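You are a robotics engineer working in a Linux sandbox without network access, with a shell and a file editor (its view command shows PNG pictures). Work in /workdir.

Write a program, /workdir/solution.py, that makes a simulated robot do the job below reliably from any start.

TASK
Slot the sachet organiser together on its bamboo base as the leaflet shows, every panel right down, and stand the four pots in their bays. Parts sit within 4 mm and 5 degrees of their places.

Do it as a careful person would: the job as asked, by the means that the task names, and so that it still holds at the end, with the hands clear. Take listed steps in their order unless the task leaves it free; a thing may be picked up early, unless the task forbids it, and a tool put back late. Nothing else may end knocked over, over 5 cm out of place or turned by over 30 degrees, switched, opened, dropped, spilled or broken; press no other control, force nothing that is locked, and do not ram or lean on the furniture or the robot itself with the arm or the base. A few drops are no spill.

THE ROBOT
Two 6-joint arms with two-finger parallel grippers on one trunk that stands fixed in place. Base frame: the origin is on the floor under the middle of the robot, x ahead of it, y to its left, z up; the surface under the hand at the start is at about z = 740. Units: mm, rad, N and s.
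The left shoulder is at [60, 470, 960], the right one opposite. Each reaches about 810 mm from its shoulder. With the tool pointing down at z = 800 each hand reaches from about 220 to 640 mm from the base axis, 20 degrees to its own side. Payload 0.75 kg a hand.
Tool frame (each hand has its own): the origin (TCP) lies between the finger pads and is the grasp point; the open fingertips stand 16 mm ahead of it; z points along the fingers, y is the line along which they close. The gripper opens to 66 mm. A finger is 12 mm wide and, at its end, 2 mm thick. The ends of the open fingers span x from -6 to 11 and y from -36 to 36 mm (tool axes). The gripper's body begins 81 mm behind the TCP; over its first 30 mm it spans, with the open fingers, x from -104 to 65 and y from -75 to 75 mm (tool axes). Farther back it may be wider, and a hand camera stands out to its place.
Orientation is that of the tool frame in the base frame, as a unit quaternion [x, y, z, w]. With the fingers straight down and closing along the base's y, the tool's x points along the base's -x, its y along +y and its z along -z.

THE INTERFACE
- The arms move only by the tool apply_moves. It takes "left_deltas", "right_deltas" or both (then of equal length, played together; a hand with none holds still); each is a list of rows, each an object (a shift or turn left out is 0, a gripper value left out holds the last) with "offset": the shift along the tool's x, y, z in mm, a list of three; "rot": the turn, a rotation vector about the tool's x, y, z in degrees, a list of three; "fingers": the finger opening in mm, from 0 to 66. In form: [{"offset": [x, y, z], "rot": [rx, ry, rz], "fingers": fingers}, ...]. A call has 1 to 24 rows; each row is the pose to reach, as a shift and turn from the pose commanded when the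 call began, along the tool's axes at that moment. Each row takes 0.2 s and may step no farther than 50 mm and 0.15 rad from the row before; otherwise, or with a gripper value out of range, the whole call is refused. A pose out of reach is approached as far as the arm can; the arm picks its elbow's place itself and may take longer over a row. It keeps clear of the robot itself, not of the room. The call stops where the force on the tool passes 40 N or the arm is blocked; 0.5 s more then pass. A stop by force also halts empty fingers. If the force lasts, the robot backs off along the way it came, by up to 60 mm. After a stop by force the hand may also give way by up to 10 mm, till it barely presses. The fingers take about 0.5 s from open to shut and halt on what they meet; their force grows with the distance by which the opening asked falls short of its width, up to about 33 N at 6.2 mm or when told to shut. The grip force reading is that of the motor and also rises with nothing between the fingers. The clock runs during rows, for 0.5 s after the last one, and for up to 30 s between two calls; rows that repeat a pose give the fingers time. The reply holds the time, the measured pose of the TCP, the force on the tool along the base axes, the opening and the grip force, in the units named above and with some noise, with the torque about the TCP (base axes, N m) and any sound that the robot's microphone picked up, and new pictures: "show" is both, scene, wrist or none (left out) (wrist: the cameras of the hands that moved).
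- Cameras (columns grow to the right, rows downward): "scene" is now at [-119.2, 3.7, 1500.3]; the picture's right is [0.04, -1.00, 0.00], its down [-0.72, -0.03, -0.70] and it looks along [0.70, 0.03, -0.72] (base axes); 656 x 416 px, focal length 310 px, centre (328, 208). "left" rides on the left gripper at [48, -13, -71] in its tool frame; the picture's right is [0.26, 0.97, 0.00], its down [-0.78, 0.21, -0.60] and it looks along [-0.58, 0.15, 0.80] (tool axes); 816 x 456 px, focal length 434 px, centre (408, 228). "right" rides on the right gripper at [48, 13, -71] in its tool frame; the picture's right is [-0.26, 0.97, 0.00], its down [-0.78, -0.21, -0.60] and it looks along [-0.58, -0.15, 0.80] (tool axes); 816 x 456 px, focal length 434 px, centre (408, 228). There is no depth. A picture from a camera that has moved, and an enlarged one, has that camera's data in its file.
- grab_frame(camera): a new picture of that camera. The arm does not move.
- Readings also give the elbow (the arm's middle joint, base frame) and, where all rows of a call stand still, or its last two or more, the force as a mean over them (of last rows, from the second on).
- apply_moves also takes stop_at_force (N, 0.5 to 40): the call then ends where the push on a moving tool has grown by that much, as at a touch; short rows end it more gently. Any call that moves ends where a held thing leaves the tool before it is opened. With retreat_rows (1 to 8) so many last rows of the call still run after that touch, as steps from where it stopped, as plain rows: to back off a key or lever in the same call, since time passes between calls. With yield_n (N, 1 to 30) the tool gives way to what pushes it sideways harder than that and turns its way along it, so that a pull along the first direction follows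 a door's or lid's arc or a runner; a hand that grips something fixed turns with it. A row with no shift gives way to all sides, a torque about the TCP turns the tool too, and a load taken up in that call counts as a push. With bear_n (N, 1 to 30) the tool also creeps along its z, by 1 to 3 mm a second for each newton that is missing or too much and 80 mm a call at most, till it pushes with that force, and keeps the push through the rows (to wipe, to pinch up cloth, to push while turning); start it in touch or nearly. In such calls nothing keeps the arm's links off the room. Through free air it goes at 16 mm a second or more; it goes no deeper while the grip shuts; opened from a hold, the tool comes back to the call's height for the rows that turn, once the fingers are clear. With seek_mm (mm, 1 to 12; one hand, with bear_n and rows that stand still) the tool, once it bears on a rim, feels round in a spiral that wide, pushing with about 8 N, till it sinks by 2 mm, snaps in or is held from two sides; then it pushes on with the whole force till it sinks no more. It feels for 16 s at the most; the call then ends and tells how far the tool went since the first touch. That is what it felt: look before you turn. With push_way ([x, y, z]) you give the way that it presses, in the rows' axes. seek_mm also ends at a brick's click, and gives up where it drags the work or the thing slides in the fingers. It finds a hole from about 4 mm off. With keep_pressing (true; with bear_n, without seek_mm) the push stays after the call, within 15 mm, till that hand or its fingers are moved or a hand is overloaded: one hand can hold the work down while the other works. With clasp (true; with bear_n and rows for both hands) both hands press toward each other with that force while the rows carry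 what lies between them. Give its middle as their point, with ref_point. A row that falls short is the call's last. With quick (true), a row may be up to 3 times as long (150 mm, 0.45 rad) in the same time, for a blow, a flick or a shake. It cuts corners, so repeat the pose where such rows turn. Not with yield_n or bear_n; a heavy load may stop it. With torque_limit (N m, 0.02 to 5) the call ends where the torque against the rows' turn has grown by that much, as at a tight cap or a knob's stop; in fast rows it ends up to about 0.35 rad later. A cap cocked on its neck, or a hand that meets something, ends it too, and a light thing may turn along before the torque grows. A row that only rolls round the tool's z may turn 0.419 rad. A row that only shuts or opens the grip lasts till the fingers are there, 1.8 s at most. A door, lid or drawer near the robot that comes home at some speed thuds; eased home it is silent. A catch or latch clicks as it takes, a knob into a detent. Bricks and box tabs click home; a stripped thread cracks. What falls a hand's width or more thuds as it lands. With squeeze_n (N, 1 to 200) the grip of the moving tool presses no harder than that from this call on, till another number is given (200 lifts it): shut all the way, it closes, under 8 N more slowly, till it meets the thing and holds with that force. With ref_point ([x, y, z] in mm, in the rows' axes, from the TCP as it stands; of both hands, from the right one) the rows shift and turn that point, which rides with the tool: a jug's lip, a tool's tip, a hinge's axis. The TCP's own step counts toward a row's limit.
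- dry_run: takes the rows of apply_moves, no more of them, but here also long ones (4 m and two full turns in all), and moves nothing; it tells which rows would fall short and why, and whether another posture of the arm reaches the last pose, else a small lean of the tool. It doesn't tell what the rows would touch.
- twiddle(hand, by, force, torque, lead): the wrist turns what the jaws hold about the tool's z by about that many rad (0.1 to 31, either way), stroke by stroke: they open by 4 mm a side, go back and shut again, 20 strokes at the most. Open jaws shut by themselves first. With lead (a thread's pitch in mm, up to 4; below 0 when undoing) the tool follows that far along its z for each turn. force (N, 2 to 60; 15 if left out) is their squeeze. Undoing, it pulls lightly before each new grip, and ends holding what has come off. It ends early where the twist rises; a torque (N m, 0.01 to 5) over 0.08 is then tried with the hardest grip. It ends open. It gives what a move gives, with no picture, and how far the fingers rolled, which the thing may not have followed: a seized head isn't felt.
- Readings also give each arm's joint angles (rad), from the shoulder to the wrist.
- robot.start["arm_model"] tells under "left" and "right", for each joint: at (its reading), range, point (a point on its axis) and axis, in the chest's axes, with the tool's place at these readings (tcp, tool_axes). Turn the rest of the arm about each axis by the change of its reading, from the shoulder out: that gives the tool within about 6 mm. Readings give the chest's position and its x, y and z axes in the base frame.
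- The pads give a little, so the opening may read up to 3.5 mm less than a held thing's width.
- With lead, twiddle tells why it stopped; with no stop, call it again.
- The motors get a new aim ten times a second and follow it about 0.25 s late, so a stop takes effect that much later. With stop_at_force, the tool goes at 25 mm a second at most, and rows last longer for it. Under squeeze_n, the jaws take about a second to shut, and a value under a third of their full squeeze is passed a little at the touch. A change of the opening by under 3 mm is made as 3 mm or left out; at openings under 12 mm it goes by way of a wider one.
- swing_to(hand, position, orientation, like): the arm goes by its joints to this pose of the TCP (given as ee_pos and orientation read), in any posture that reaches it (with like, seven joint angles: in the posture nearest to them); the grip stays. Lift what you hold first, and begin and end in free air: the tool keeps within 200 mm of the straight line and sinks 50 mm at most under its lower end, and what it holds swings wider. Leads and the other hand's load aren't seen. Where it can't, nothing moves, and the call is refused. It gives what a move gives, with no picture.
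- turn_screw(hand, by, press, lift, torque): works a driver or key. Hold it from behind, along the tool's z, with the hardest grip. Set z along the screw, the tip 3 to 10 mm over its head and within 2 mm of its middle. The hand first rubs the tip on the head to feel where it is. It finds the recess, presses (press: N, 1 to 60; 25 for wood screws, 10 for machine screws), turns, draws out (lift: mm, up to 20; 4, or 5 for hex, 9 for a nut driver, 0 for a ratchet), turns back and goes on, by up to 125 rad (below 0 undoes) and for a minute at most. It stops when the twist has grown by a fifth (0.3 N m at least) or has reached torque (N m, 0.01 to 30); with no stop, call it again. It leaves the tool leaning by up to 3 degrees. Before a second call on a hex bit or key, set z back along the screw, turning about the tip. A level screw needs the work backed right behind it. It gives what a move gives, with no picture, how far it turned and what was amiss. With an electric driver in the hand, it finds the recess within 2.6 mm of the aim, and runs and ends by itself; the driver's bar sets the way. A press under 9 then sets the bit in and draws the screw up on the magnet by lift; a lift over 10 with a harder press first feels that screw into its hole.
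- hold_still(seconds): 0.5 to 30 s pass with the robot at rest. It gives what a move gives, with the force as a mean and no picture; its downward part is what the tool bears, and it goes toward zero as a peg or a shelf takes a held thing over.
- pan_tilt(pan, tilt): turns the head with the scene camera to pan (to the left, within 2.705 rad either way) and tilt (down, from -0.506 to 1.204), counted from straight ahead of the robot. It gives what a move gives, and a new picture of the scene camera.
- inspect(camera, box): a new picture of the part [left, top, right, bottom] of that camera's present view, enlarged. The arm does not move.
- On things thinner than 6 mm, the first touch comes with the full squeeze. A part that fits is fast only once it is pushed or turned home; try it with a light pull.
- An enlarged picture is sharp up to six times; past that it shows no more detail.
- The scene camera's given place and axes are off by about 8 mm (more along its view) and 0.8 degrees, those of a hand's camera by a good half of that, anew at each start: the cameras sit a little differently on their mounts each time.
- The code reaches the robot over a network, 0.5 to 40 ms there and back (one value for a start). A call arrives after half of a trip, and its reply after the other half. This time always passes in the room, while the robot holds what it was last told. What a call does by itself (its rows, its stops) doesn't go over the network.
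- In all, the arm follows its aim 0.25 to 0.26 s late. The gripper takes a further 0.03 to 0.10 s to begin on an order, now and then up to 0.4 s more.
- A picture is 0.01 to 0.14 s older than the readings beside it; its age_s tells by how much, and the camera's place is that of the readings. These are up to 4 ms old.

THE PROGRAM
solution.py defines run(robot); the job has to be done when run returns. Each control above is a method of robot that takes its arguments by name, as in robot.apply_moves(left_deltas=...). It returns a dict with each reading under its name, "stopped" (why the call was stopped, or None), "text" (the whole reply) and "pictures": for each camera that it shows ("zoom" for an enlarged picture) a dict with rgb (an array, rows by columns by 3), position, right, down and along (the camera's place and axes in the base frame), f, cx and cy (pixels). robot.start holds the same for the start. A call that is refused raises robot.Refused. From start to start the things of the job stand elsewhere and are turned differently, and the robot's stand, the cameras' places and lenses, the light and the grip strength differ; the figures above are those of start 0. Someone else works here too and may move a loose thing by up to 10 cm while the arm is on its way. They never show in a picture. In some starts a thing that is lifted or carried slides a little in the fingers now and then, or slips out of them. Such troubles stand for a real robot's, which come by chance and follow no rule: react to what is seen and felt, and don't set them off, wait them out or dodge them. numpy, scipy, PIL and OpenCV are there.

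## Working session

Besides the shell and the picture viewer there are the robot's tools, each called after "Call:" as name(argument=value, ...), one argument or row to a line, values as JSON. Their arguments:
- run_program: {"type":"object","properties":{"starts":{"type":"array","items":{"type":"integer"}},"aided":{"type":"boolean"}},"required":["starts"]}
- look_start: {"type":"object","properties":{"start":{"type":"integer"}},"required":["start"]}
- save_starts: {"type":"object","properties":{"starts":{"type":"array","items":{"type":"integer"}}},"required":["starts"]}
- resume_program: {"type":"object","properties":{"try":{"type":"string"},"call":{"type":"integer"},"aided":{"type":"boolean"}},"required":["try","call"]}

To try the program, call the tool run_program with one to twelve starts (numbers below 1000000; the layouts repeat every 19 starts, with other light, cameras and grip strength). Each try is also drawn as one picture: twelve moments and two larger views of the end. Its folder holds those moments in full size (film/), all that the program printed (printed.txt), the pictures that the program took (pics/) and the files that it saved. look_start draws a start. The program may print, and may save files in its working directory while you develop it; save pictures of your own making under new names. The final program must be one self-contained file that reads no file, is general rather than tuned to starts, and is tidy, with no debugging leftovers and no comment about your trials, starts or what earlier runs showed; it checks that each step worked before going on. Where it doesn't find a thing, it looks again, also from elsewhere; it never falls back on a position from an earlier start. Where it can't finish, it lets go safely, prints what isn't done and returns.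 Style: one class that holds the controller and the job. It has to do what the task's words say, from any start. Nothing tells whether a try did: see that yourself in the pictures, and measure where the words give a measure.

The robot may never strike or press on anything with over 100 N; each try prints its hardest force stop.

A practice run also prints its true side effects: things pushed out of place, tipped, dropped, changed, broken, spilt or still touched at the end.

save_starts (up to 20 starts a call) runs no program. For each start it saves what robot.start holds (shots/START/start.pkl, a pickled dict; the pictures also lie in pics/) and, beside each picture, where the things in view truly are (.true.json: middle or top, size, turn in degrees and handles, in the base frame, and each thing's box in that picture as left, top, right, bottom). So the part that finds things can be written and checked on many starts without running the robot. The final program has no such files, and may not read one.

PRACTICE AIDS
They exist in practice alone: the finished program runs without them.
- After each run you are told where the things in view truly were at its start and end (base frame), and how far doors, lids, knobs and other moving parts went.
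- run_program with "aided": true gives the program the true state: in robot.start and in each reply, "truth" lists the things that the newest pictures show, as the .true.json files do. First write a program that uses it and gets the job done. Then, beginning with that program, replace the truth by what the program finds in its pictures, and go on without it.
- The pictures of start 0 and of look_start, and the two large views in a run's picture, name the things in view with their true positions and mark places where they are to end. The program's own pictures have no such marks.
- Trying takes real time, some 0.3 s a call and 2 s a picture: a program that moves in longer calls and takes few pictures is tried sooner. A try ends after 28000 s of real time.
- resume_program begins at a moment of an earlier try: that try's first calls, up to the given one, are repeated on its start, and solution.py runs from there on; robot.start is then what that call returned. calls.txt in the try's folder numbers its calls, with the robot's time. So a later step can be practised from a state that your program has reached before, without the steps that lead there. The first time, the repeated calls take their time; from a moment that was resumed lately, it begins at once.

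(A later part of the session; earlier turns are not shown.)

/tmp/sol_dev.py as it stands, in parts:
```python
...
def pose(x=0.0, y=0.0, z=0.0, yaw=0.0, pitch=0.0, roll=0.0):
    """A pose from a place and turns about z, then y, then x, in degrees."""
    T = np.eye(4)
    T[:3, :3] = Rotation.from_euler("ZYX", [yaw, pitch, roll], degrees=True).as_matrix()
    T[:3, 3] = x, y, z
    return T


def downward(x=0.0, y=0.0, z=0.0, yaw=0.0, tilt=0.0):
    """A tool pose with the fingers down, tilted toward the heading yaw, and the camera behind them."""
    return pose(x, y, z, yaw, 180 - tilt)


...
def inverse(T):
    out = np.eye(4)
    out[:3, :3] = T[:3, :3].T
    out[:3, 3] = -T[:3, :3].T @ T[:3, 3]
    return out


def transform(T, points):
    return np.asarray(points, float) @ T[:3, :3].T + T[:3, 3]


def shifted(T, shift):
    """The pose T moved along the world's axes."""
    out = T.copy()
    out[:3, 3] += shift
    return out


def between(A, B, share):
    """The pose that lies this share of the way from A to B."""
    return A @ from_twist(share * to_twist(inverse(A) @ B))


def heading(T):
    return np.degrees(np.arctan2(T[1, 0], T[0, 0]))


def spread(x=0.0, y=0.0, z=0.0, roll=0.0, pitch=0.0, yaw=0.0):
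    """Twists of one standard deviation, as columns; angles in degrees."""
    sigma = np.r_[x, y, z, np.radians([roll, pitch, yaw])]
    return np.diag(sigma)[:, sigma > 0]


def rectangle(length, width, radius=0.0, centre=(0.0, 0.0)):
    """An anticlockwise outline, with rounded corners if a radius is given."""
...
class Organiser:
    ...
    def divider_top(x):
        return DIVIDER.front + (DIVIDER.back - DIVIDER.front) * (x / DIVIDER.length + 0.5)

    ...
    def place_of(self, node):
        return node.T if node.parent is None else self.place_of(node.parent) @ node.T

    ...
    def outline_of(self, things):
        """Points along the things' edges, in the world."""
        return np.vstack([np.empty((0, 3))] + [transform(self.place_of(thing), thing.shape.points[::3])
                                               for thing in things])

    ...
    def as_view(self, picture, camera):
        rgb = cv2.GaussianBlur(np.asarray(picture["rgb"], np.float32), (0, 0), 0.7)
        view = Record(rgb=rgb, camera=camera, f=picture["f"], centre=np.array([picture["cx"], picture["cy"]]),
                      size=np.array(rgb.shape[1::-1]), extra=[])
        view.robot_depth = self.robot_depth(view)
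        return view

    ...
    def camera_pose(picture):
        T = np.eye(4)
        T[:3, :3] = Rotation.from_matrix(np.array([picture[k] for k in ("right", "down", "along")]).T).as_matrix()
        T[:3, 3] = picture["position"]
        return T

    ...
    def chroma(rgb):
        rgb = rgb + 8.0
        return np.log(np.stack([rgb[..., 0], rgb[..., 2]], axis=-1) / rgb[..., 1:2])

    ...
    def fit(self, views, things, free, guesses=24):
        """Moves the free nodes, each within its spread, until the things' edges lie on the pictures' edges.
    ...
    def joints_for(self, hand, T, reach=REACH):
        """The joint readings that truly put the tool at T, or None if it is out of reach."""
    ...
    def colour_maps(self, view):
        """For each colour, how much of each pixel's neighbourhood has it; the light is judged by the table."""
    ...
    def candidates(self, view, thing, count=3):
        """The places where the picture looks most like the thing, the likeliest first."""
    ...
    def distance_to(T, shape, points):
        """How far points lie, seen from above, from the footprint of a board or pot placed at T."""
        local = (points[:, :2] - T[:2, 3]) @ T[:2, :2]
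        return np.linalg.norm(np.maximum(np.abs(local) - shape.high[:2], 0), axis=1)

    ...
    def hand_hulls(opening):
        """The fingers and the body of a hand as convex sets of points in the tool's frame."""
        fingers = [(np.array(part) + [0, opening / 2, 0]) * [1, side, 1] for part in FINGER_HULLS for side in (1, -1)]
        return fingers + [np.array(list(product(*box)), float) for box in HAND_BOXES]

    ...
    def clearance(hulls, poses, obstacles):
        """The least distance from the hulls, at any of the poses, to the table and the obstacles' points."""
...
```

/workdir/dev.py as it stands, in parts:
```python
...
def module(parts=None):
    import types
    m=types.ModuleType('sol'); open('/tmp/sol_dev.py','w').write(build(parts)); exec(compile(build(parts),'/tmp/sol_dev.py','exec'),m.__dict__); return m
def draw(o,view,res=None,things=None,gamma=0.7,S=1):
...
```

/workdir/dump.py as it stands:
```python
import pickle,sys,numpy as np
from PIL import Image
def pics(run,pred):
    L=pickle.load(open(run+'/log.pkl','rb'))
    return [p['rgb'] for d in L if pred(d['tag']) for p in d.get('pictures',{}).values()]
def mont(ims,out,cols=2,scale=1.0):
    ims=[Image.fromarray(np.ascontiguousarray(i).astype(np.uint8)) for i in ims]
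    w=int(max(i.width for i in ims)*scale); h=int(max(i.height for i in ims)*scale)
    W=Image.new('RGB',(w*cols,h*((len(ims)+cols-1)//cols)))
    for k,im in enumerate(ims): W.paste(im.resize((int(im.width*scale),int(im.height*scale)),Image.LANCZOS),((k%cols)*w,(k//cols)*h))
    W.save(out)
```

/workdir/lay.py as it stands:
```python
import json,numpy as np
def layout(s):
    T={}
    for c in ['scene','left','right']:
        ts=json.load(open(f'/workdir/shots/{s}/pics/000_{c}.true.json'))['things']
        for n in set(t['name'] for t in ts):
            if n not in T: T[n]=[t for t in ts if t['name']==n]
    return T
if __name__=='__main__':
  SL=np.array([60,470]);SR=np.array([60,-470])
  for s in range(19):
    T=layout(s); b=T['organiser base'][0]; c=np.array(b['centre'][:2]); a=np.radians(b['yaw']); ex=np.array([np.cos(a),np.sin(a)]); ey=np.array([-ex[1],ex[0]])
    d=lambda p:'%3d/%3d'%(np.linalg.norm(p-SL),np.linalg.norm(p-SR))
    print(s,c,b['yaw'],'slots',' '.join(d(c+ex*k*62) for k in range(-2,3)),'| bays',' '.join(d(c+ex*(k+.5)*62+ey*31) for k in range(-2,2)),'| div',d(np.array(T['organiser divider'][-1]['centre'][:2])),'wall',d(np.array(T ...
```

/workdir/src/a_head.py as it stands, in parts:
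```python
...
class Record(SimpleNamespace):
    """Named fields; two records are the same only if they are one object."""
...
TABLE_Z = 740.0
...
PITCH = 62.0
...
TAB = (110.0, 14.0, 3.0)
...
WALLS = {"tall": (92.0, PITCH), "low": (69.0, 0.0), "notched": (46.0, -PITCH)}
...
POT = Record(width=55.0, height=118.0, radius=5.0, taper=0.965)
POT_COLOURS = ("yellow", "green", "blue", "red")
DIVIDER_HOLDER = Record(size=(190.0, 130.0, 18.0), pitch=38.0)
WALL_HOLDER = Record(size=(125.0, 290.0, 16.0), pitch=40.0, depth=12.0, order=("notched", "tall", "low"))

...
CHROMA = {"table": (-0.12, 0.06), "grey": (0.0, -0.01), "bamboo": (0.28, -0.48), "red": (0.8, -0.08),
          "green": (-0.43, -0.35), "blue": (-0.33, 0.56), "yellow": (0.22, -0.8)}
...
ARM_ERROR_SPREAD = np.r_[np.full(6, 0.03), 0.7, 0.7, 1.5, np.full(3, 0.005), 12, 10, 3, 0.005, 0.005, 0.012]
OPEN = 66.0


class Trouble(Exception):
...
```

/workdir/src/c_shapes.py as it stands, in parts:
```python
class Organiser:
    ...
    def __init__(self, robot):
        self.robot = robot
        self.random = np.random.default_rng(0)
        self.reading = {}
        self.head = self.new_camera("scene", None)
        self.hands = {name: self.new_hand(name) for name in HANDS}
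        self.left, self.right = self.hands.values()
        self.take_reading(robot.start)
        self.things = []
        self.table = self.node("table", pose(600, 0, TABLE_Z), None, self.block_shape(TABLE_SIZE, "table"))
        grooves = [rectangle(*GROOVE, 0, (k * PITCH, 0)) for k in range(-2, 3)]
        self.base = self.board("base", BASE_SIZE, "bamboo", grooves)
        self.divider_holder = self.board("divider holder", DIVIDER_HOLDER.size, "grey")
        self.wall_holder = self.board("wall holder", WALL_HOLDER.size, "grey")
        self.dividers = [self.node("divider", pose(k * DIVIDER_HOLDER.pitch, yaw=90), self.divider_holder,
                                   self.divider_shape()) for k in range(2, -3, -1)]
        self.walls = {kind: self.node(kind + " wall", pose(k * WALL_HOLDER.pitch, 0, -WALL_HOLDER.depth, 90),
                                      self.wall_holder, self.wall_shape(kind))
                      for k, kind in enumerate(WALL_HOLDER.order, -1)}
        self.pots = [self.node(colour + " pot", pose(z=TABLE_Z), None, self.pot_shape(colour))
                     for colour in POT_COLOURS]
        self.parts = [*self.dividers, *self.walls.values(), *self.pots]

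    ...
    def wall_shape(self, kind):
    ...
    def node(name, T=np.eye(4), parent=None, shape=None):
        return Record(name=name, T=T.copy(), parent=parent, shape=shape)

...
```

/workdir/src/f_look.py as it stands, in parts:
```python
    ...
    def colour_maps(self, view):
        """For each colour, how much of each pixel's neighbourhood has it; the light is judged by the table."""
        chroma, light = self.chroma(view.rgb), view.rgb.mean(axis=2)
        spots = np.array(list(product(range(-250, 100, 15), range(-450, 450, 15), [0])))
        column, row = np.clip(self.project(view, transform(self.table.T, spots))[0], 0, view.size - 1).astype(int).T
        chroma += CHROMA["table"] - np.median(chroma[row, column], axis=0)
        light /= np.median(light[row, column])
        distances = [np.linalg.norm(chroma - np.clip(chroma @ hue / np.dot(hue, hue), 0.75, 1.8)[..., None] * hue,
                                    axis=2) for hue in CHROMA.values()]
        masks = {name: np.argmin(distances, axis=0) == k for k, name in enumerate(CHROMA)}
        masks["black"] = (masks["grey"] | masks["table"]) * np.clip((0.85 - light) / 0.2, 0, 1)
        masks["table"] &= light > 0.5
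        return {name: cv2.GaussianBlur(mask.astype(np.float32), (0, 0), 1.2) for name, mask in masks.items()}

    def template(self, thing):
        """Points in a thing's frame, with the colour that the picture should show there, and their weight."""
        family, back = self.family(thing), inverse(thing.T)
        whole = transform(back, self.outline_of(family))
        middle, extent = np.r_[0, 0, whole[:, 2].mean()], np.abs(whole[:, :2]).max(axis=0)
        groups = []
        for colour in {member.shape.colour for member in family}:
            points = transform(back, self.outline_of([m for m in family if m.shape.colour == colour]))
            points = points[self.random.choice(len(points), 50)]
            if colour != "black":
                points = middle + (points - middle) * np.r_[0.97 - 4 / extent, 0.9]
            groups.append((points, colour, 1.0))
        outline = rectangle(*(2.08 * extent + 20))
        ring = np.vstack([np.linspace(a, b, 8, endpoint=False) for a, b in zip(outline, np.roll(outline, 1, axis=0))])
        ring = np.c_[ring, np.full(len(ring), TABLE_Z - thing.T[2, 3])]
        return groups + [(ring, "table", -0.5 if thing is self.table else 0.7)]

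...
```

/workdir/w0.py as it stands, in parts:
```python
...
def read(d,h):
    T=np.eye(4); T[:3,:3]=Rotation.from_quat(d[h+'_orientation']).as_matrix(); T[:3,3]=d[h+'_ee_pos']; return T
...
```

View /workdir/pics/m1.png

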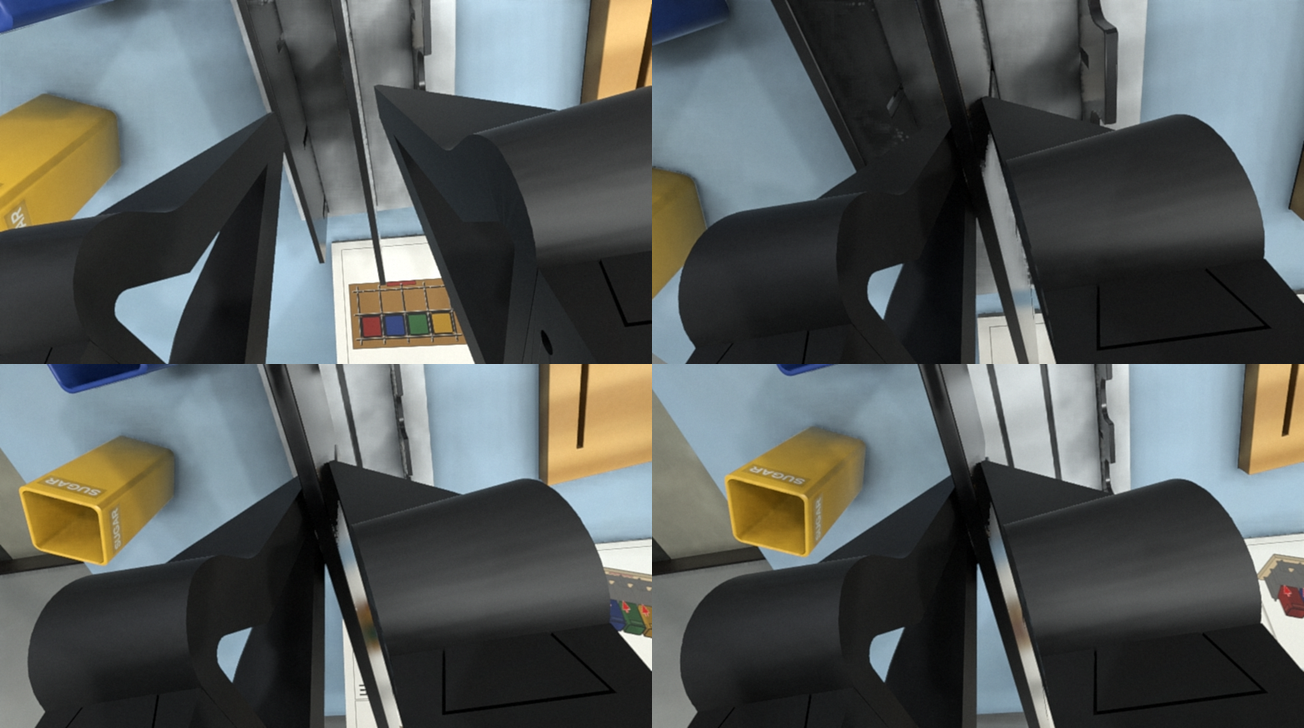

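```bash
cd /workdir; cat > src/h_plan.py <<'EOF'

    # ------------------------------------------------------------------ planning

    def seats(self, part):
        """The poses, in the base's frame, at which a part is in its place."""
        if part in self.dividers:
            return [pose((self.dividers.index(part) - 2) * PITCH, yaw=90)]
        if part in self.pots:
            x = (self.pots.index(part) - 1.5) * PITCH
            return [pose(x, PITCH / 2, yaw=yaw) for yaw in range(0, 360, 90)]
        return [pose(0, WALLS[part.name.split()[0]][1], yaw=yaw) for yaw in (0, 180)]

    def holds(self, part):
        """The ways to hold a part: tool poses in its frame, each with its cost."""
        if part in self.dividers:
            return [(downward(28, 0, self.divider_top(28) - 8, 0, tilt), abs(tilt - 10) / 20)
                    for tilt in range(0, 45, 5)]
        if part in self.pots:
            tips = [(0, POT.height - 19, yaw, tilt) for yaw in range(0, 360, 90) for tilt in range(0, 55, 10)]
        else:
            tips = product((-13, -22, -31, -75), [max(part.shape.high[1] - 26, 18)], (0, 180), range(0, 40, 5))
        return [(pose(yaw=yaw) @ downward(x, 0, z, 0, tilt) @ pose(z=-FINGERTIP), tilt / 30 + abs(x) / 25)
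                for x, z, yaw, tilt in tips]

    def opening_for(self, part):
        return OPEN if part in self.pots else 22.0

    def mouth_of(self, part):
        """How far above its seat a part is when it begins to enter."""
        return TAB[1] if part in self.dividers else WALLS["tall"][0] if part in self.pots else part.shape.high[1]

    def strain(self, hand, poses):
        """How awkward the poses are for an arm; infinite if one is out of reach."""
        worst = 0.0
        for T in poses:
            q = self.joints_for(hand, T)
            if q is None:
                return np.inf
            stretch = np.linalg.norm(transform(T, hand.wrist) - hand.points[1])
            worst = max(worst, (max(stretch - 520, 0) / 35) ** 2 + (q[3] / 1.2) ** 2 + (q[5] / 2) ** 2)
        return worst

    def plan(self, part, goals, hands, rise=40.0):
        """The easiest way to take a part from where it is to one of the goals, or None."""
        start, options = self.place_of(part), []
        for hand, (hold, cost) in product(hands, self.holds(part)):
            taking = self.strain(hand, [start @ hold, shifted(start @ hold, [0, 0, 50])])
            for goal in goals if taking < np.inf else ():
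                putting = self.strain(hand, [goal @ hold, shifted(goal @ hold, [0, 0, rise])])
                if putting < np.inf:
                    options.append(Record(hand=hand, hold=hold, goal=goal, cost=cost + 0.5 * taking + putting))
        hulls, best = self.hand_hulls(self.opening_for(part)), None
        everything, others = self.outline_of(self.things), self.outline_of(set(self.things) - {part})
        for way in sorted(options, key=lambda way: way.cost):
            if best and way.cost > best.cost:
                break
            room = min(self.clearance(hulls, [start @ way.hold], everything),
                       self.clearance(hulls, [way.goal @ way.hold], others))
            way.cost += max(6 - room, 0) / 2
            if room > 1 and (not best or way.cost < best.cost):
                best = way
        return best

    def on_table(self, points, margin):
        return (np.abs(transform(inverse(self.table.T), points)[..., :2]) < self.table.shape.high[:2] - margin).all(-1)

    def base_track(self, goal):
        """Poses of the base on its straight way to a goal."""
        return [between(self.base.T, goal, share) for share in np.linspace(0, 1, 5)]

    def room_for_base(self, poses, things):
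        points = self.outline_of(things)
        return min(self.distance_to(T, self.base.shape, points).min() for T in poses)

    def base_goal(self):
        """Where the base should stand so that the arms reach all its slots without stretching."""
        tasks = ((self.left, pose(2 * PITCH, 28, 95, 90) @ downward(tilt=22)),
                 (self.right, pose(25, PITCH, 170, 180) @ downward(tilt=25)),
                 (self.right, pose(20, -PITCH, 80, 180) @ downward(tilt=12)))
        wrists = [(transform(T, hand.wrist), hand.points[1]) for hand, T in tasks]
        holders, options = [self.divider_holder, self.wall_holder], []
        for dx, dy, turn in product(range(-220, 30, 10), range(-120, 130, 10), range(-48, 24, 4)):
            T = shifted(self.base.T @ pose(yaw=turn), [dx, dy, 0])
            if abs(heading(T) + 90) < 25:
                stretch = np.array([np.linalg.norm(transform(T, wrist) - shoulder) for wrist, shoulder in wrists])
                cost = (np.maximum(stretch - 540, 0) ** 2).sum() / 400 + np.hypot(dx, dy) / 150 + abs(turn) / 30
                options.append((cost, T))
        passing = min(12, self.room_for_base([self.base.T], holders) - 2)
        for _, T in sorted(options, key=lambda option: option[0]):
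            if (self.on_table(transform(T, self.base.shape.corners), 8).all()
                    and self.room_for_base([T], holders) > 18
                    and self.room_for_base(self.base_track(T), holders) > passing):
                return T
        return self.base.T

    def spare_places(self, pot, track):
        """Poses for a pot on free parts of the table, off the base's track, the nearest first."""
        places = np.array(list(product(range(200, 560, 20), range(-600, 600, 20), [TABLE_Z])))
        places = places[self.on_table(places, 50)]
        taken = [(thing.T, thing.shape) for thing in self.things if thing.parent is None and thing is not pot]
        for T, shape in taken + [(T, self.base.shape) for T in track]:
            places = places[self.distance_to(T, shape, places) > 70]
        return [pose(*place) for place in sorted(places, key=lambda place: np.linalg.norm(place - pot.T[:3, 3]))]
EOF
python3 - <<'EOF'
import re
s=open('/workdir/src/a_head.py').read()
s=s.replace("OPEN = 66.0\n","OPEN = 66.0\nFINGERTIP = 16.0\n")
open('/workdir/src/a_head.py','w').write(s)
EOF
cat > w1.py <<'EOF'
# offline world from the truth of a layout
from dev import *
from lay import layout
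import time
m=module(); globals().update({k:v for k,v in vars(m).items() if k[:2]!='__'})
class R0: pass
def truthworld(s,cls=None):
    r=R0(); r.start=pickle.load(open(f'/workdir/shots/{s}/start.pkl','rb')); o=(cls or Organiser)(r); T=layout(s)
    P=lambda t,z,dy=0: pose(*t['centre'][:2],z,t['yaw']+dy)
    o.base.T=P(T['organiser base'][0],758); o.divider_holder.T=P(T['organiser divider'][2],758); o.wall_holder.T=P(T['tall organiser wall'][0],756,-90)
    for p,c in zip(o.pots,POT_COLOURS): p.T=P([T[n][0] for n in T if n.startswith(c)][0],740)
    pic=r.start['pictures']['scene']; wide=o.as_view(pic,o.head)
    o.table.T=o.candidates(wide,o.table,1)[0]
    o.fit([wide],[o.table],[(o.table,spread(20,20,yaw=2)),(o.head,spread(5,5,12,.6,.6,.6))])
    o.things=[o.base,o.divider_holder,o.wall_holder]+o.parts
    return o
def topview(o,extra=(),S=0.45):
    im=np.full((int(700*S),int(1400*S),3),255,np.uint8)
    px=lambda p:np.round(np.c_[700-p[:,1],850-p[:,0]]*S).astype(np.int32)
    def box(T,sh,c):
        cv2.polylines(im,[cv2.convexHull(px(transform(T,sh.corners)))],True,c,1)
    C={'black':(0,0,0),'grey':(128,128,128),'bamboo':(200,130,40),'red':(255,0,0),'green':(0,160,0),'blue':(0,0,255),'yellow':(200,200,0),'table':(100,200,255)}
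    for t in [o.table]+o.things: box(o.place_of(t),t.shape,C[t.shape.colour])
    for T,sh in extra: box(T,sh,(255,0,255))
    return im
EOF
cat > t16.py <<'EOF'
from w1 import *
ims=[]
for s in range(19):
    o=truthworld(s); t=time.time(); G=o.base_goal(); dt=time.time()-t
    tr=o.base_track(G); block=[p for p in o.pots if o.room_for_base(tr,[p])<25]
    ims.append(topview(o,[(G,o.base.shape)]))
    print(s,'front',round(o.table.T[0,3]-350),'goal',G[:2,3].round(),round(heading(G)),'move',(G[:2,3]-o.base.T[:2,3]).round(),round(heading(G)-heading(o.base.T)),[p.name[0] for p in block],'%.1fs'%dt,end=' | ')
    for p in block: o.things.remove(p)
    o.base.T=G; out=[]
    for p in o.parts:
        if p in block: o.things.append(p); p.T=pose(300,(1 if p.name[0]=='g' else -1)*560,740)
        w=o.plan(p,[G@x for x in o.seats(p)],o.hands.values(),o.mouth_of(p)+12)
        out.append('--' if not w else '%s%d/%.0f'%(w.hand.name[0],round(np.degrees(np.arccos(-w.hold[2,2]))),w.cost))
        p.parent=o.base; p.T=o.seats(p)[0]
    print(*out,'%.1fs'%(time.time()-t))
mont(ims[:12],'pics/m1.png',3,0.8)
EOF
python3 t16.py
```

```text
0 front 222 goal [323.  87.] -91 move [-130.  -60.] -8 ['g', 'r'] 0.4s | l10/0 l10/0 l10/0 l10/0 l25/2 -- r30/4 r20/4 r50/8 l0/0 r30/3 r10/2 1.0s
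1 front 272 goal [407.  56.] -109 move [-70.  20.] -20 ['g', 'r'] 0.4s | l10/0 l10/0 l15/0 l25/1 l35/3 -- r30/3 r20/4 r50/8 l20/3 r30/3 r10/2 1.0s
2 front 273 goal [391.  74.] -98 move [-130.  -20.] -20 ['g', 'r'] 0.4s | l10/0 l10/0 l10/0 l20/1 l25/4 -- r30/5 r20/5 -- l10/1 r40/4 r20/2 0.9s
3 front 274 goal [369. 121.] -90 move [-120.  -40.] 4 ['g', 'r'] 0.4s | l10/0 l10/0 l10/0 l10/0 l25/2 -- r35/7 r20/6 -- l0/0 r40/5 r30/3 0.8s
4 front 11 goal [272.  73.] -95 move [-220.   50.] -36 ['g', 'r'] 0.3s | l10/0 l10/0 l10/0 l10/0 l20/2 -- r25/2 r15/2 r50/5 l0/0 r20/2 r10/1 1.0s
5 front 228 goal [320.  86.] -90 move [-120.    0.] -4 ['g', 'r'] 0.4s | l10/0 l10/0 l10/0 l10/0 l25/2 -- r30/4 r20/3 r50/7 l0/0 r30/3 r10/2 1.0s
6 front 285 goal [390.  89.] -92 move [-150.  -30.] -16 ['g', 'r'] 0.4s | l10/0 l10/0 l10/0 l15/1 l30/3 -- r30/6 r20/5 -- l10/1 r40/5 r30/3 0.8s
7 front 276 goal [374. 156.] -88 move [-160.  -20.] -4 ['g', 'r'] 0.4s | l10/0 l10/0 l10/0 l10/0 l15/1 -- r35/10 r20/9 -- l0/0 r50/7 r40/5 0.8s
8 front 77 goal [315.  79.] -101 move [-220.  -40.] -16 ['g', 'r'] 0.4s | l20/1 l15/1 l15/1 l10/0 l20/1 -- r30/2 r20/2 r50/6 l0/0 r20/2 r10/1 0.8s
9 front 279 goal [401.  85.] -102 move [-150.  -20.] -16 ['g', 'r'] 0.4s | l10/0 l15/0 l15/1 l20/1 l30/2 -- r30/5 r20/5 -- l10/1 r40/4 r20/2 0.9s
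10 front 218 goal [356.  68.] -107 move [-120.   20.] -16 ['g', 'r'] 0.3s | l10/0 l10/0 l10/0 l15/1 l30/2 -- r30/2 r20/3 r50/6 l10/1 r20/3 r10/1 1.0s
11 front 189 goal [319.  17.] -103 move [-170.   10.] -20 ['g', 'r'] 0.4s | l10/0 l10/0 l10/0 l20/2 l30/6 -- r20/2 r5/2 r30/5 l10/1 r10/1 r0/0 1.0s
12 front 281 goal [428.  56.] -114 move [-100.   10.] -36 ['g', 'r'] 0.4s | l10/0 l10/0 l20/1 l25/1 l35/3 -- r30/4 r20/4 -- l20/5 r30/3 r20/2 1.0s
13 front 39 goal [330. 130.] -96 move [-220.  -40.] -12 ['g', 'r'] 0.4s | l10/0 l10/0 l10/0 l10/0 l10/0 -- r30/5 r20/5 -- l0/0 r40/4 r30/3 0.9s
14 front 223 goal [325. 120.] -90 move [-130.  -30.] 0 ['g', 'r'] 0.4s | l10/0 l10/0 l10/0 l10/0 l10/1 -- r30/5 r20/5 -- l0/0 r40/4 r20/3 1.0s
15 front 329 goal [475.  60.] -114 move [-80.  10.] -24 ['g', 'r'] 0.4s | l20/1 l20/1 l25/1 l35/2 l40/3 -- r30/5 r20/5 -- l50/11 r40/4 r30/3 0.9s
16 front 24 goal [267. 105.] -99 move [-220.  -20.] 0 ['g', 'r'] 0.4s | l10/0 l10/0 l10/0 l10/0 l10/0 -- r30/2 r20/3 r50/6 l0/0 r20/3 r10/1 0.9s
17 front 285 goal [390.  92.] -93 move [-140.  -10.] -8 ['g', 'r'] 0.4s | l10/0 l10/0 l10/0 l15/1 l30/3 -- r30/6 r20/5 -- l0/1 r40/5 r30/3 0.9s
18 front 231 goal [364.  70.] -105 move [-120.  -60.] -16 ['g', 'r'] 0.4s | l10/0 l10/0 l10/0 l15/1 l30/2 -- r30/3 r20/3 r50/7 l10/1 r30/3 r10/1 1.1s
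```

View /workdir/pics/m1.png

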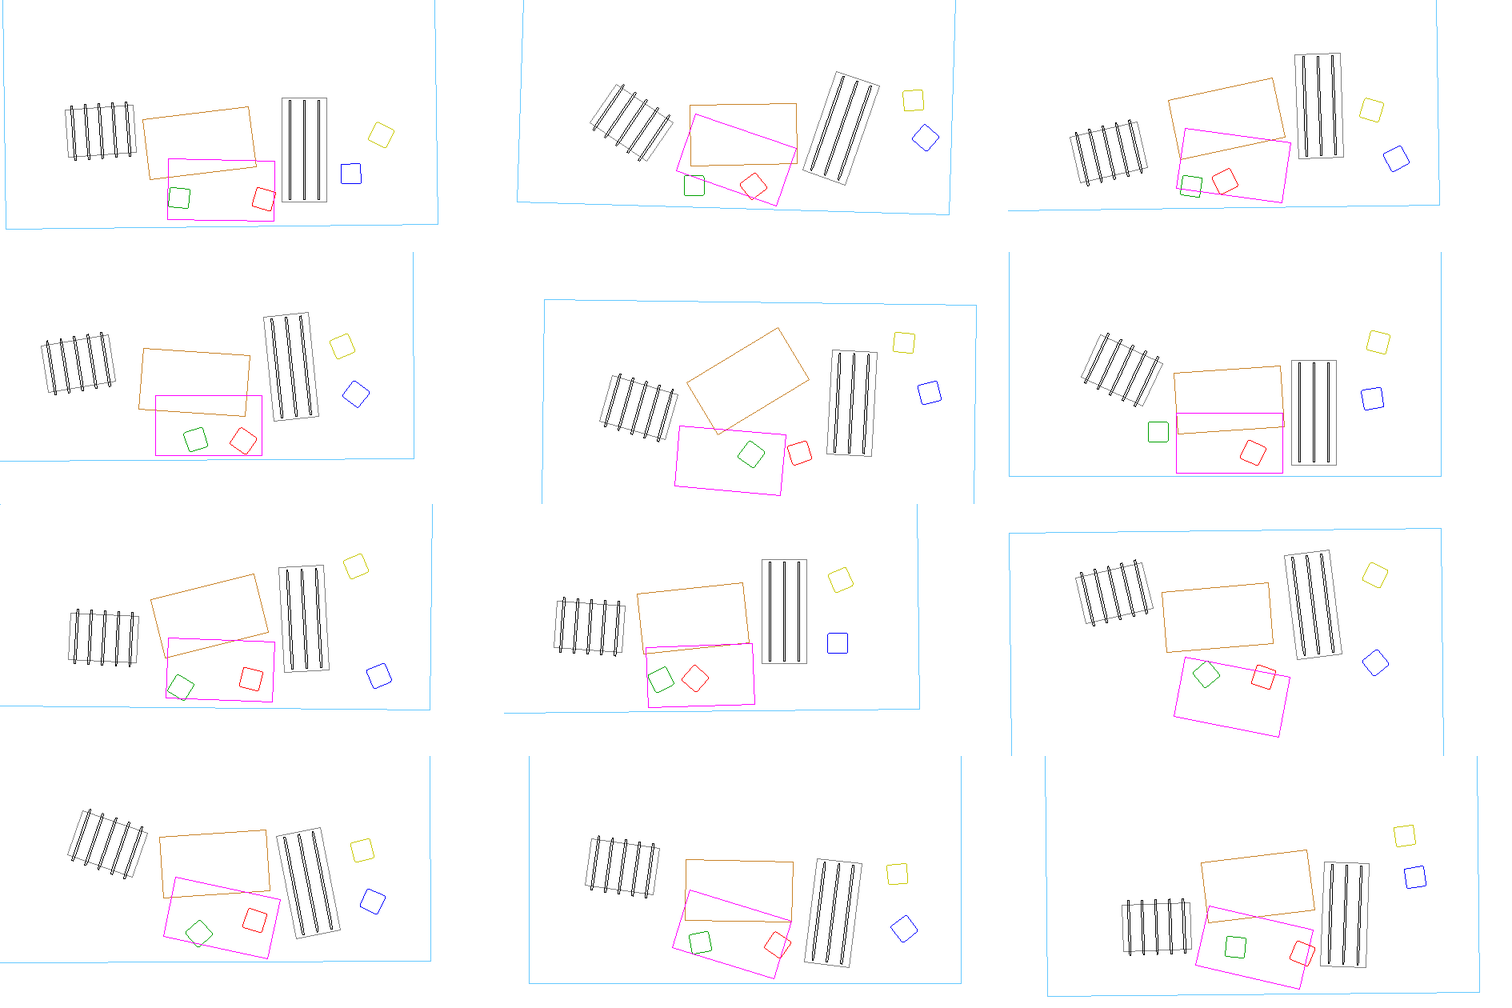

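```bash
cd /workdir; cat > t17.py <<'EOF'
from w1 import *
ims=[]
for s in (4,8,13,16):
    o=truthworld(s); wide=o.as_view(o.robot.start['pictures']['scene'],o.head); o.table.T=pose(600,0,740)
    M=o.colour_maps(wide)
    ims+=[wide.rgb,np.dstack([M['grey'],M['black'],M['table']])*255]
mont(ims,'pics/m1.png',4,0.6)
EOF
python3 t17.py
```

```text
(no output)
```

View /workdir/pics/m1.png

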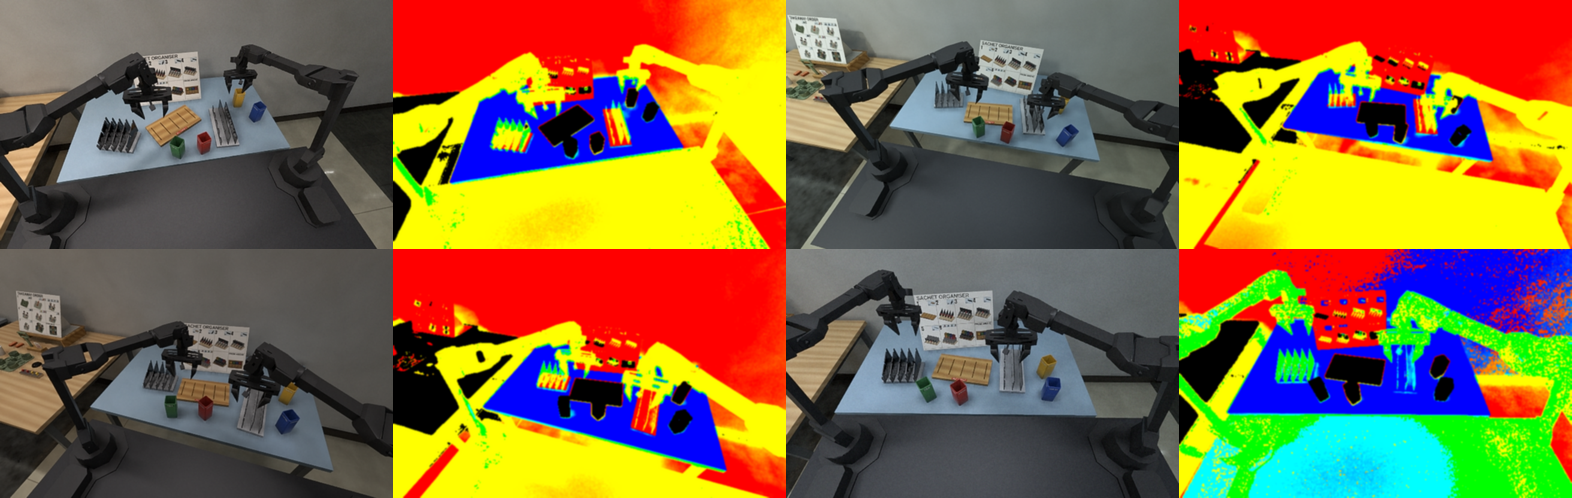

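```bash
cd /workdir; python3 - <<'EOF'
s=open('src/f_look.py').read()
s=s.replace("""        chroma += CHROMA["table"] - np.median(chroma[row, column], axis=0)
        light /= np.median(light[row, column])
""","""        bright = light[row, column] > 0.7 * np.percentile(light[row, column], 75)
        row, column = row[bright], column[bright]
        bare = np.argsort(chroma[row, column] @ [1, -1])[len(row) // 20:len(row) // 2]
        chroma += CHROMA["table"] - np.median(chroma[row[bare], column[bare]], axis=0)
        light /= np.median(light[row[bare], column[bare]])
""")
s=s.replace("""        outline = rectangle(*(2.08 * extent + 20))
""","""        if thing is self.table:
            groups.append((self.random.uniform(-1, 1, (150, 3)) * np.r_[extent, 0], "table", 2.0))
        outline = rectangle(*(2.08 * extent + 20))
""")
open('src/f_look.py','w').write(s)
s=open('src/c_shapes.py').read()
s=s.replace("""        self.walls = {kind: self.node(kind + " wall", pose(k * WALL_HOLDER.pitch, 0, -WALL_HOLDER.depth, 90),
                                      self.wall_holder, self.wall_shape(kind))
                      for k, kind in enumerate(WALL_HOLDER.order, -1)}
""","""        self.walls = [self.node(kind + " wall", pose(WALL_HOLDER.slots[kind], 0, -WALL_HOLDER.depth, 90),
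                                self.wall_holder, self.wall_shape(kind)) for kind in WALLS]
""").replace("*self.walls.values()","*self.walls")
open('src/c_shapes.py','w').write(s)
s=open('src/a_head.py').read()
s=s.replace('pitch=40.0, depth=12.0, order=("notched", "tall", "low"))','depth=12.0, slots={"notched": -40.0, "tall": 0.0, "low": 40.0})')
open('src/a_head.py','w').write(s)
EOF
python3 t16.py; cat t14.py; python3 t14.py
```

```text
0 front 43 goal [243.  87.] -83 move [-210.  -60.] 0 ['g', 'r'] 0.4s | l10/1 l10/1 l10/1 l10/1 l10/1 r30/2 r10/3 r15/2 r50/6 l0/0 r20/2 r10/1 0.9s
1 front 268 goal [407.  56.] -109 move [-70.  20.] -20 ['g', 'r'] 0.4s | l10/0 l10/0 l15/0 l25/1 l35/3 r30/3 r20/4 r20/3 r50/8 l20/3 r30/3 r10/2 1.0s
2 front 207 goal [341.  74.] -106 move [-180.  -20.] -28 ['g', 'r'] 0.4s | l10/0 l10/0 l10/0 l10/0 l25/2 r30/2 r20/3 r20/2 r50/6 l0/1 r30/2 r10/1 0.9s
3 front 275 goal [369. 121.] -90 move [-120.  -40.] 4 ['g', 'r'] 0.4s | l10/0 l10/0 l10/0 l10/0 l25/2 r35/7 r20/6 -- -- l0/0 r40/5 r30/3 0.9s
4 front 139 goal [272.  73.] -95 move [-220.   50.] -36 ['g', 'r'] 0.4s | l10/0 l10/0 l10/0 l10/0 l20/2 r25/2 r15/2 r15/2 r50/5 l0/0 r20/2 r10/1 0.8s
5 front 218 goal [330.  86.] -94 move [-110.    0.] -8 ['g', 'r'] 0.4s | l10/0 l10/0 l10/0 l10/0 l25/2 r30/4 r20/3 r15/4 r50/8 l0/0 r30/3 r10/2 1.0s
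6 front 103 goal [320.  79.] -104 move [-220.  -40.] -28 ['g', 'r'] 0.4s | l10/0 l10/0 l10/0 l10/0 l20/1 r30/2 r20/3 r20/2 r40/7 l0/0 r20/2 r10/1 0.8s
7 front 20 goal [314. 146.] -100 move [-220.  -30.] -16 ['g', 'r'] 0.5s | l10/0 l10/0 l10/0 l10/0 l10/0 r30/5 r20/5 r20/5 -- l0/0 r40/4 r30/3 1.0s
8 front 84 goal [315.  79.] -101 move [-220.  -40.] -16 ['g', 'r'] 0.5s | l20/1 l15/1 l15/1 l10/0 l20/1 r30/2 r20/2 r20/3 r50/6 l0/0 r20/2 r10/1 0.9s
9 front 276 goal [381.  75.] -94 move [-170.  -30.] -8 ['g', 'r'] 0.5s | l10/0 l10/1 l15/1 l20/1 l35/4 r30/5 r20/4 r15/5 -- l10/1 r40/4 r20/2 1.1s
10 front 29 goal [266.  88.] -91 move [-210.   40.] 0 ['g', 'r'] 0.4s | l10/0 l10/0 l10/0 l10/0 l10/1 r30/2 r20/3 r15/2 r50/5 l0/0 r20/2 r10/1 1.0s
11 front 223 goal [339.  17.] -99 move [-150.   10.] -16 ['g', 'r'] 0.5s | l10/0 l10/0 l10/0 l25/2 l35/7 r20/2 r15/2 r5/3 r30/6 l10/1 r20/1 r0/0 1.2s
12 front 280 goal [428.  56.] -114 move [-100.   10.] -36 ['g', 'r'] 0.5s | l10/0 l10/0 l20/1 l25/1 l35/3 r30/4 r20/4 r15/5 -- l20/5 r30/3 r20/2 1.2s
13 front 56 goal [330. 130.] -96 move [-220.  -40.] -12 ['g', 'r'] 0.4s | l10/0 l10/0 l10/0 l10/0 l10/0 r30/5 r20/5 r20/4 -- l0/0 r40/4 r30/3 0.9s
14 front 221 goal [315. 120.] -90 move [-140.  -30.] 0 ['g', 'r'] 0.5s | l10/0 l10/0 l10/0 l10/0 l10/1 r30/5 r20/5 r15/6 -- l0/0 r40/4 r20/2 1.1s
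15 front 41 goal [335.  70.] -106 move [-220.   20.] -16 ['g', 'r'] 0.4s | l15/1 l15/1 l15/1 l15/1 l25/2 r30/2 r20/3 r15/2 r40/7 l0/0 r20/2 r10/1 0.9s
16 front 27 goal [267. 105.] -99 move [-220.  -20.] 0 ['g', 'r'] 0.4s | l10/0 l10/0 l10/0 l10/0 l10/0 r30/2 r20/3 r20/2 r50/6 l0/0 r20/3 r10/1 0.9s
17 front 285 goal [380.  92.] -89 move [-150.  -10.] -4 ['g', 'r'] 0.5s | l10/0 l10/0 l10/0 l15/1 l30/4 r30/6 r20/5 r15/5 -- l0/0 r40/5 r30/3 1.0s
18 front 231 goal [364.  70.] -105 move [-120.  -60.] -16 ['g', 'r'] 0.4s | l10/0 l10/0 l10/0 l15/1 l30/2 r30/3 r20/3 r20/4 r50/7 l10/1 r30/3 r10/1 1.1s
from w0 import *
class Fake:
    def __init__(s,L): s.L=L; s.start=L[0]; s.pt=[d for d in L if d['tag']=='pt'][0]; s.Z=[d['pictures']['zoom'] for d in L if d['tag'][:2]=='z ']
    def pan_tilt(s,**k): return s.pt
    def grab_frame(s,camera): return s.pt
    def inspect(s,camera,box):
        p=s.pt['pictures']['scene']; c=np.array([(box[0]+box[2])/2-p['cx'],(box[1]+box[3])/2-p['cy']])/p['f']
        z=min(s.Z,key=lambda z:np.linalg.norm(np.array([328-z['cx'],208-z['cy']])/z['f']-c)); return {'pictures':{'zoom':z}}
for s in range(19,29):
    L=log('010_start%d'%s); T=layout(s%19); o=Organiser(Fake(L)); t=time.time()
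    try: o.survey()
    except Trouble as e: print(e); continue
    tr=[T['organiser base'][0],T['organiser divider'][2],T['tall organiser wall'][0]]+[[T[n][0] for n in T if n.startswith(c)][0] for c in POT_COLOURS]
    me=[o.base,o.divider_holder,o.wall_holder]+o.pots; G=pose(*tr[0]['centre'][:2],758,tr[0]['yaw'])@inverse(o.base.T)
    print(s,round(time.time()-t,1),'gauge',(G@o.base.T-o.base.T)[:2,3].round(),round(heading(G),1),np.array([[*((G@n.T)[:2,3]-a['centre'][:2]),(heading(G@n.T)-a['yaw']+45)%90-45] for n,a in zip(me[1:],tr[1:])]).ravel().round(0),(G@o.table.T)[:2,3].round())
19 6.6 gauge [ 7. -1.] 0.1 [-0.  1.  0.  3. -1.  0.  5. -1.  0. -1. -2.  0.  4. -2.  1.  2. -2.  1.] [580. 100.]
20 6.3 gauge [-7. 11.] 1.3 [-3.  1.  1.  4. -1.  1.  5. -2.  1. -1. -1.  0.  5. -3. -0. -0. -1.  1.] [629.  50.]
21 5.9 gauge [-1.  7.] 0.4 [-1.  0.  0.  1. -1.  1.  3. -1.  1. -1. -0.  1.  3. -2.  0. -0. -1.  0.] [629.  99.]
22 5.8 gauge [  3. -11.] -0.8 [-2.  1. -0.  1. -0.  1.  4. -1.  1.  0. -0.  0.  3. -2. -0.  0. -1.  0.] [629. 149.]
23 6.6 gauge [4. 8.] 0.2 [ 1.  2. -1. -0. -1. -0.  1. -2. -0.  0.  0. -0. -0. -1. -0.  0.  0. -0.] [579.  -0.]
24 6.9 gauge [-0. -2.] -0.3 [-1.  1. -0. -0. -1. -0.  2. -1.  1. -1. -0. -0.  2. -1.  0. -0. -0. -0.] [579. 100.]
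25 6.5 gauge [-11.   6.] 0.5 [-2.  0. -0.  1. -1.  0.  4. -0.  0. -1. -1.  0.  2. -2. -1.  0. -2.  0.] [629. 100.]
26 6.4 gauge [-12. -10.] -0.3 [ 0.  2.  0.  1. -1.  0.  2. -1. -0. -0.  1.  0.  1. -2.  1.  0.  1.  0.] [629. 149.]
27 6.5 gauge [-0. -2.] -0.2 [-1.  1.  1.  2. -0. -0.  3. -1.  0. -0.  0. -0.  2. -2. -0.  1. -1.  0.] [679. 100.]
28 6.3 gauge [ 4. -2.] -0.3 [ 2.  1. -0. -1.  0. -1. -1. -2. -0.  0.  2. -0. -2. -0.  0. -1.  1. -0.] [630.  99.]
```

```bash
cd /workdir; cat > t17.py <<'EOF'
from w1 import *
ims=[]
for s in (0,7,10,15):
    o=truthworld(s); wide=o.as_view(o.robot.start['pictures']['scene'],o.head); print(o.table.T[:3,3]); o.table.T=pose(600,0,740); o.things=[]
    o.head.T=o.camera_pose(o.robot.start['pictures']['scene'])
    M=o.colour_maps(wide); c=o.candidates(wide,o.table,1)[0]; print(c[:3,3],heading(c)); o.table.T=c
    r=o.fit([wide],[o.table],[(o.table,spread(20,20,yaw=2)),(o.head,spread(5,5,12,.6,.6,.6))]); print(o.table.T[:3,3])
    ims+=[draw(o,wide,r),np.dstack([M['grey'],M['black'],M['table']])*255]
mont(ims,'pics/m1.png',4,0.6)
EOF
python3 t17.py
```

```text
[393.43  84.05 740.  ]
[587.  91. 740.] 2.0
[582.66  93.77 740.  ]
[370.01 133.86 740.  ]
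[629. 141. 740.] 2.0
[627.28 147.22 740.  ]
[378.53  23.25 740.  ]
[587.  43. 740.] 2.0
[582.2   37.98 740.  ]
[391.36  61.63 740.  ]
[663.  64. 740.] -2.0
[677.81  54.05 740.  ]
```

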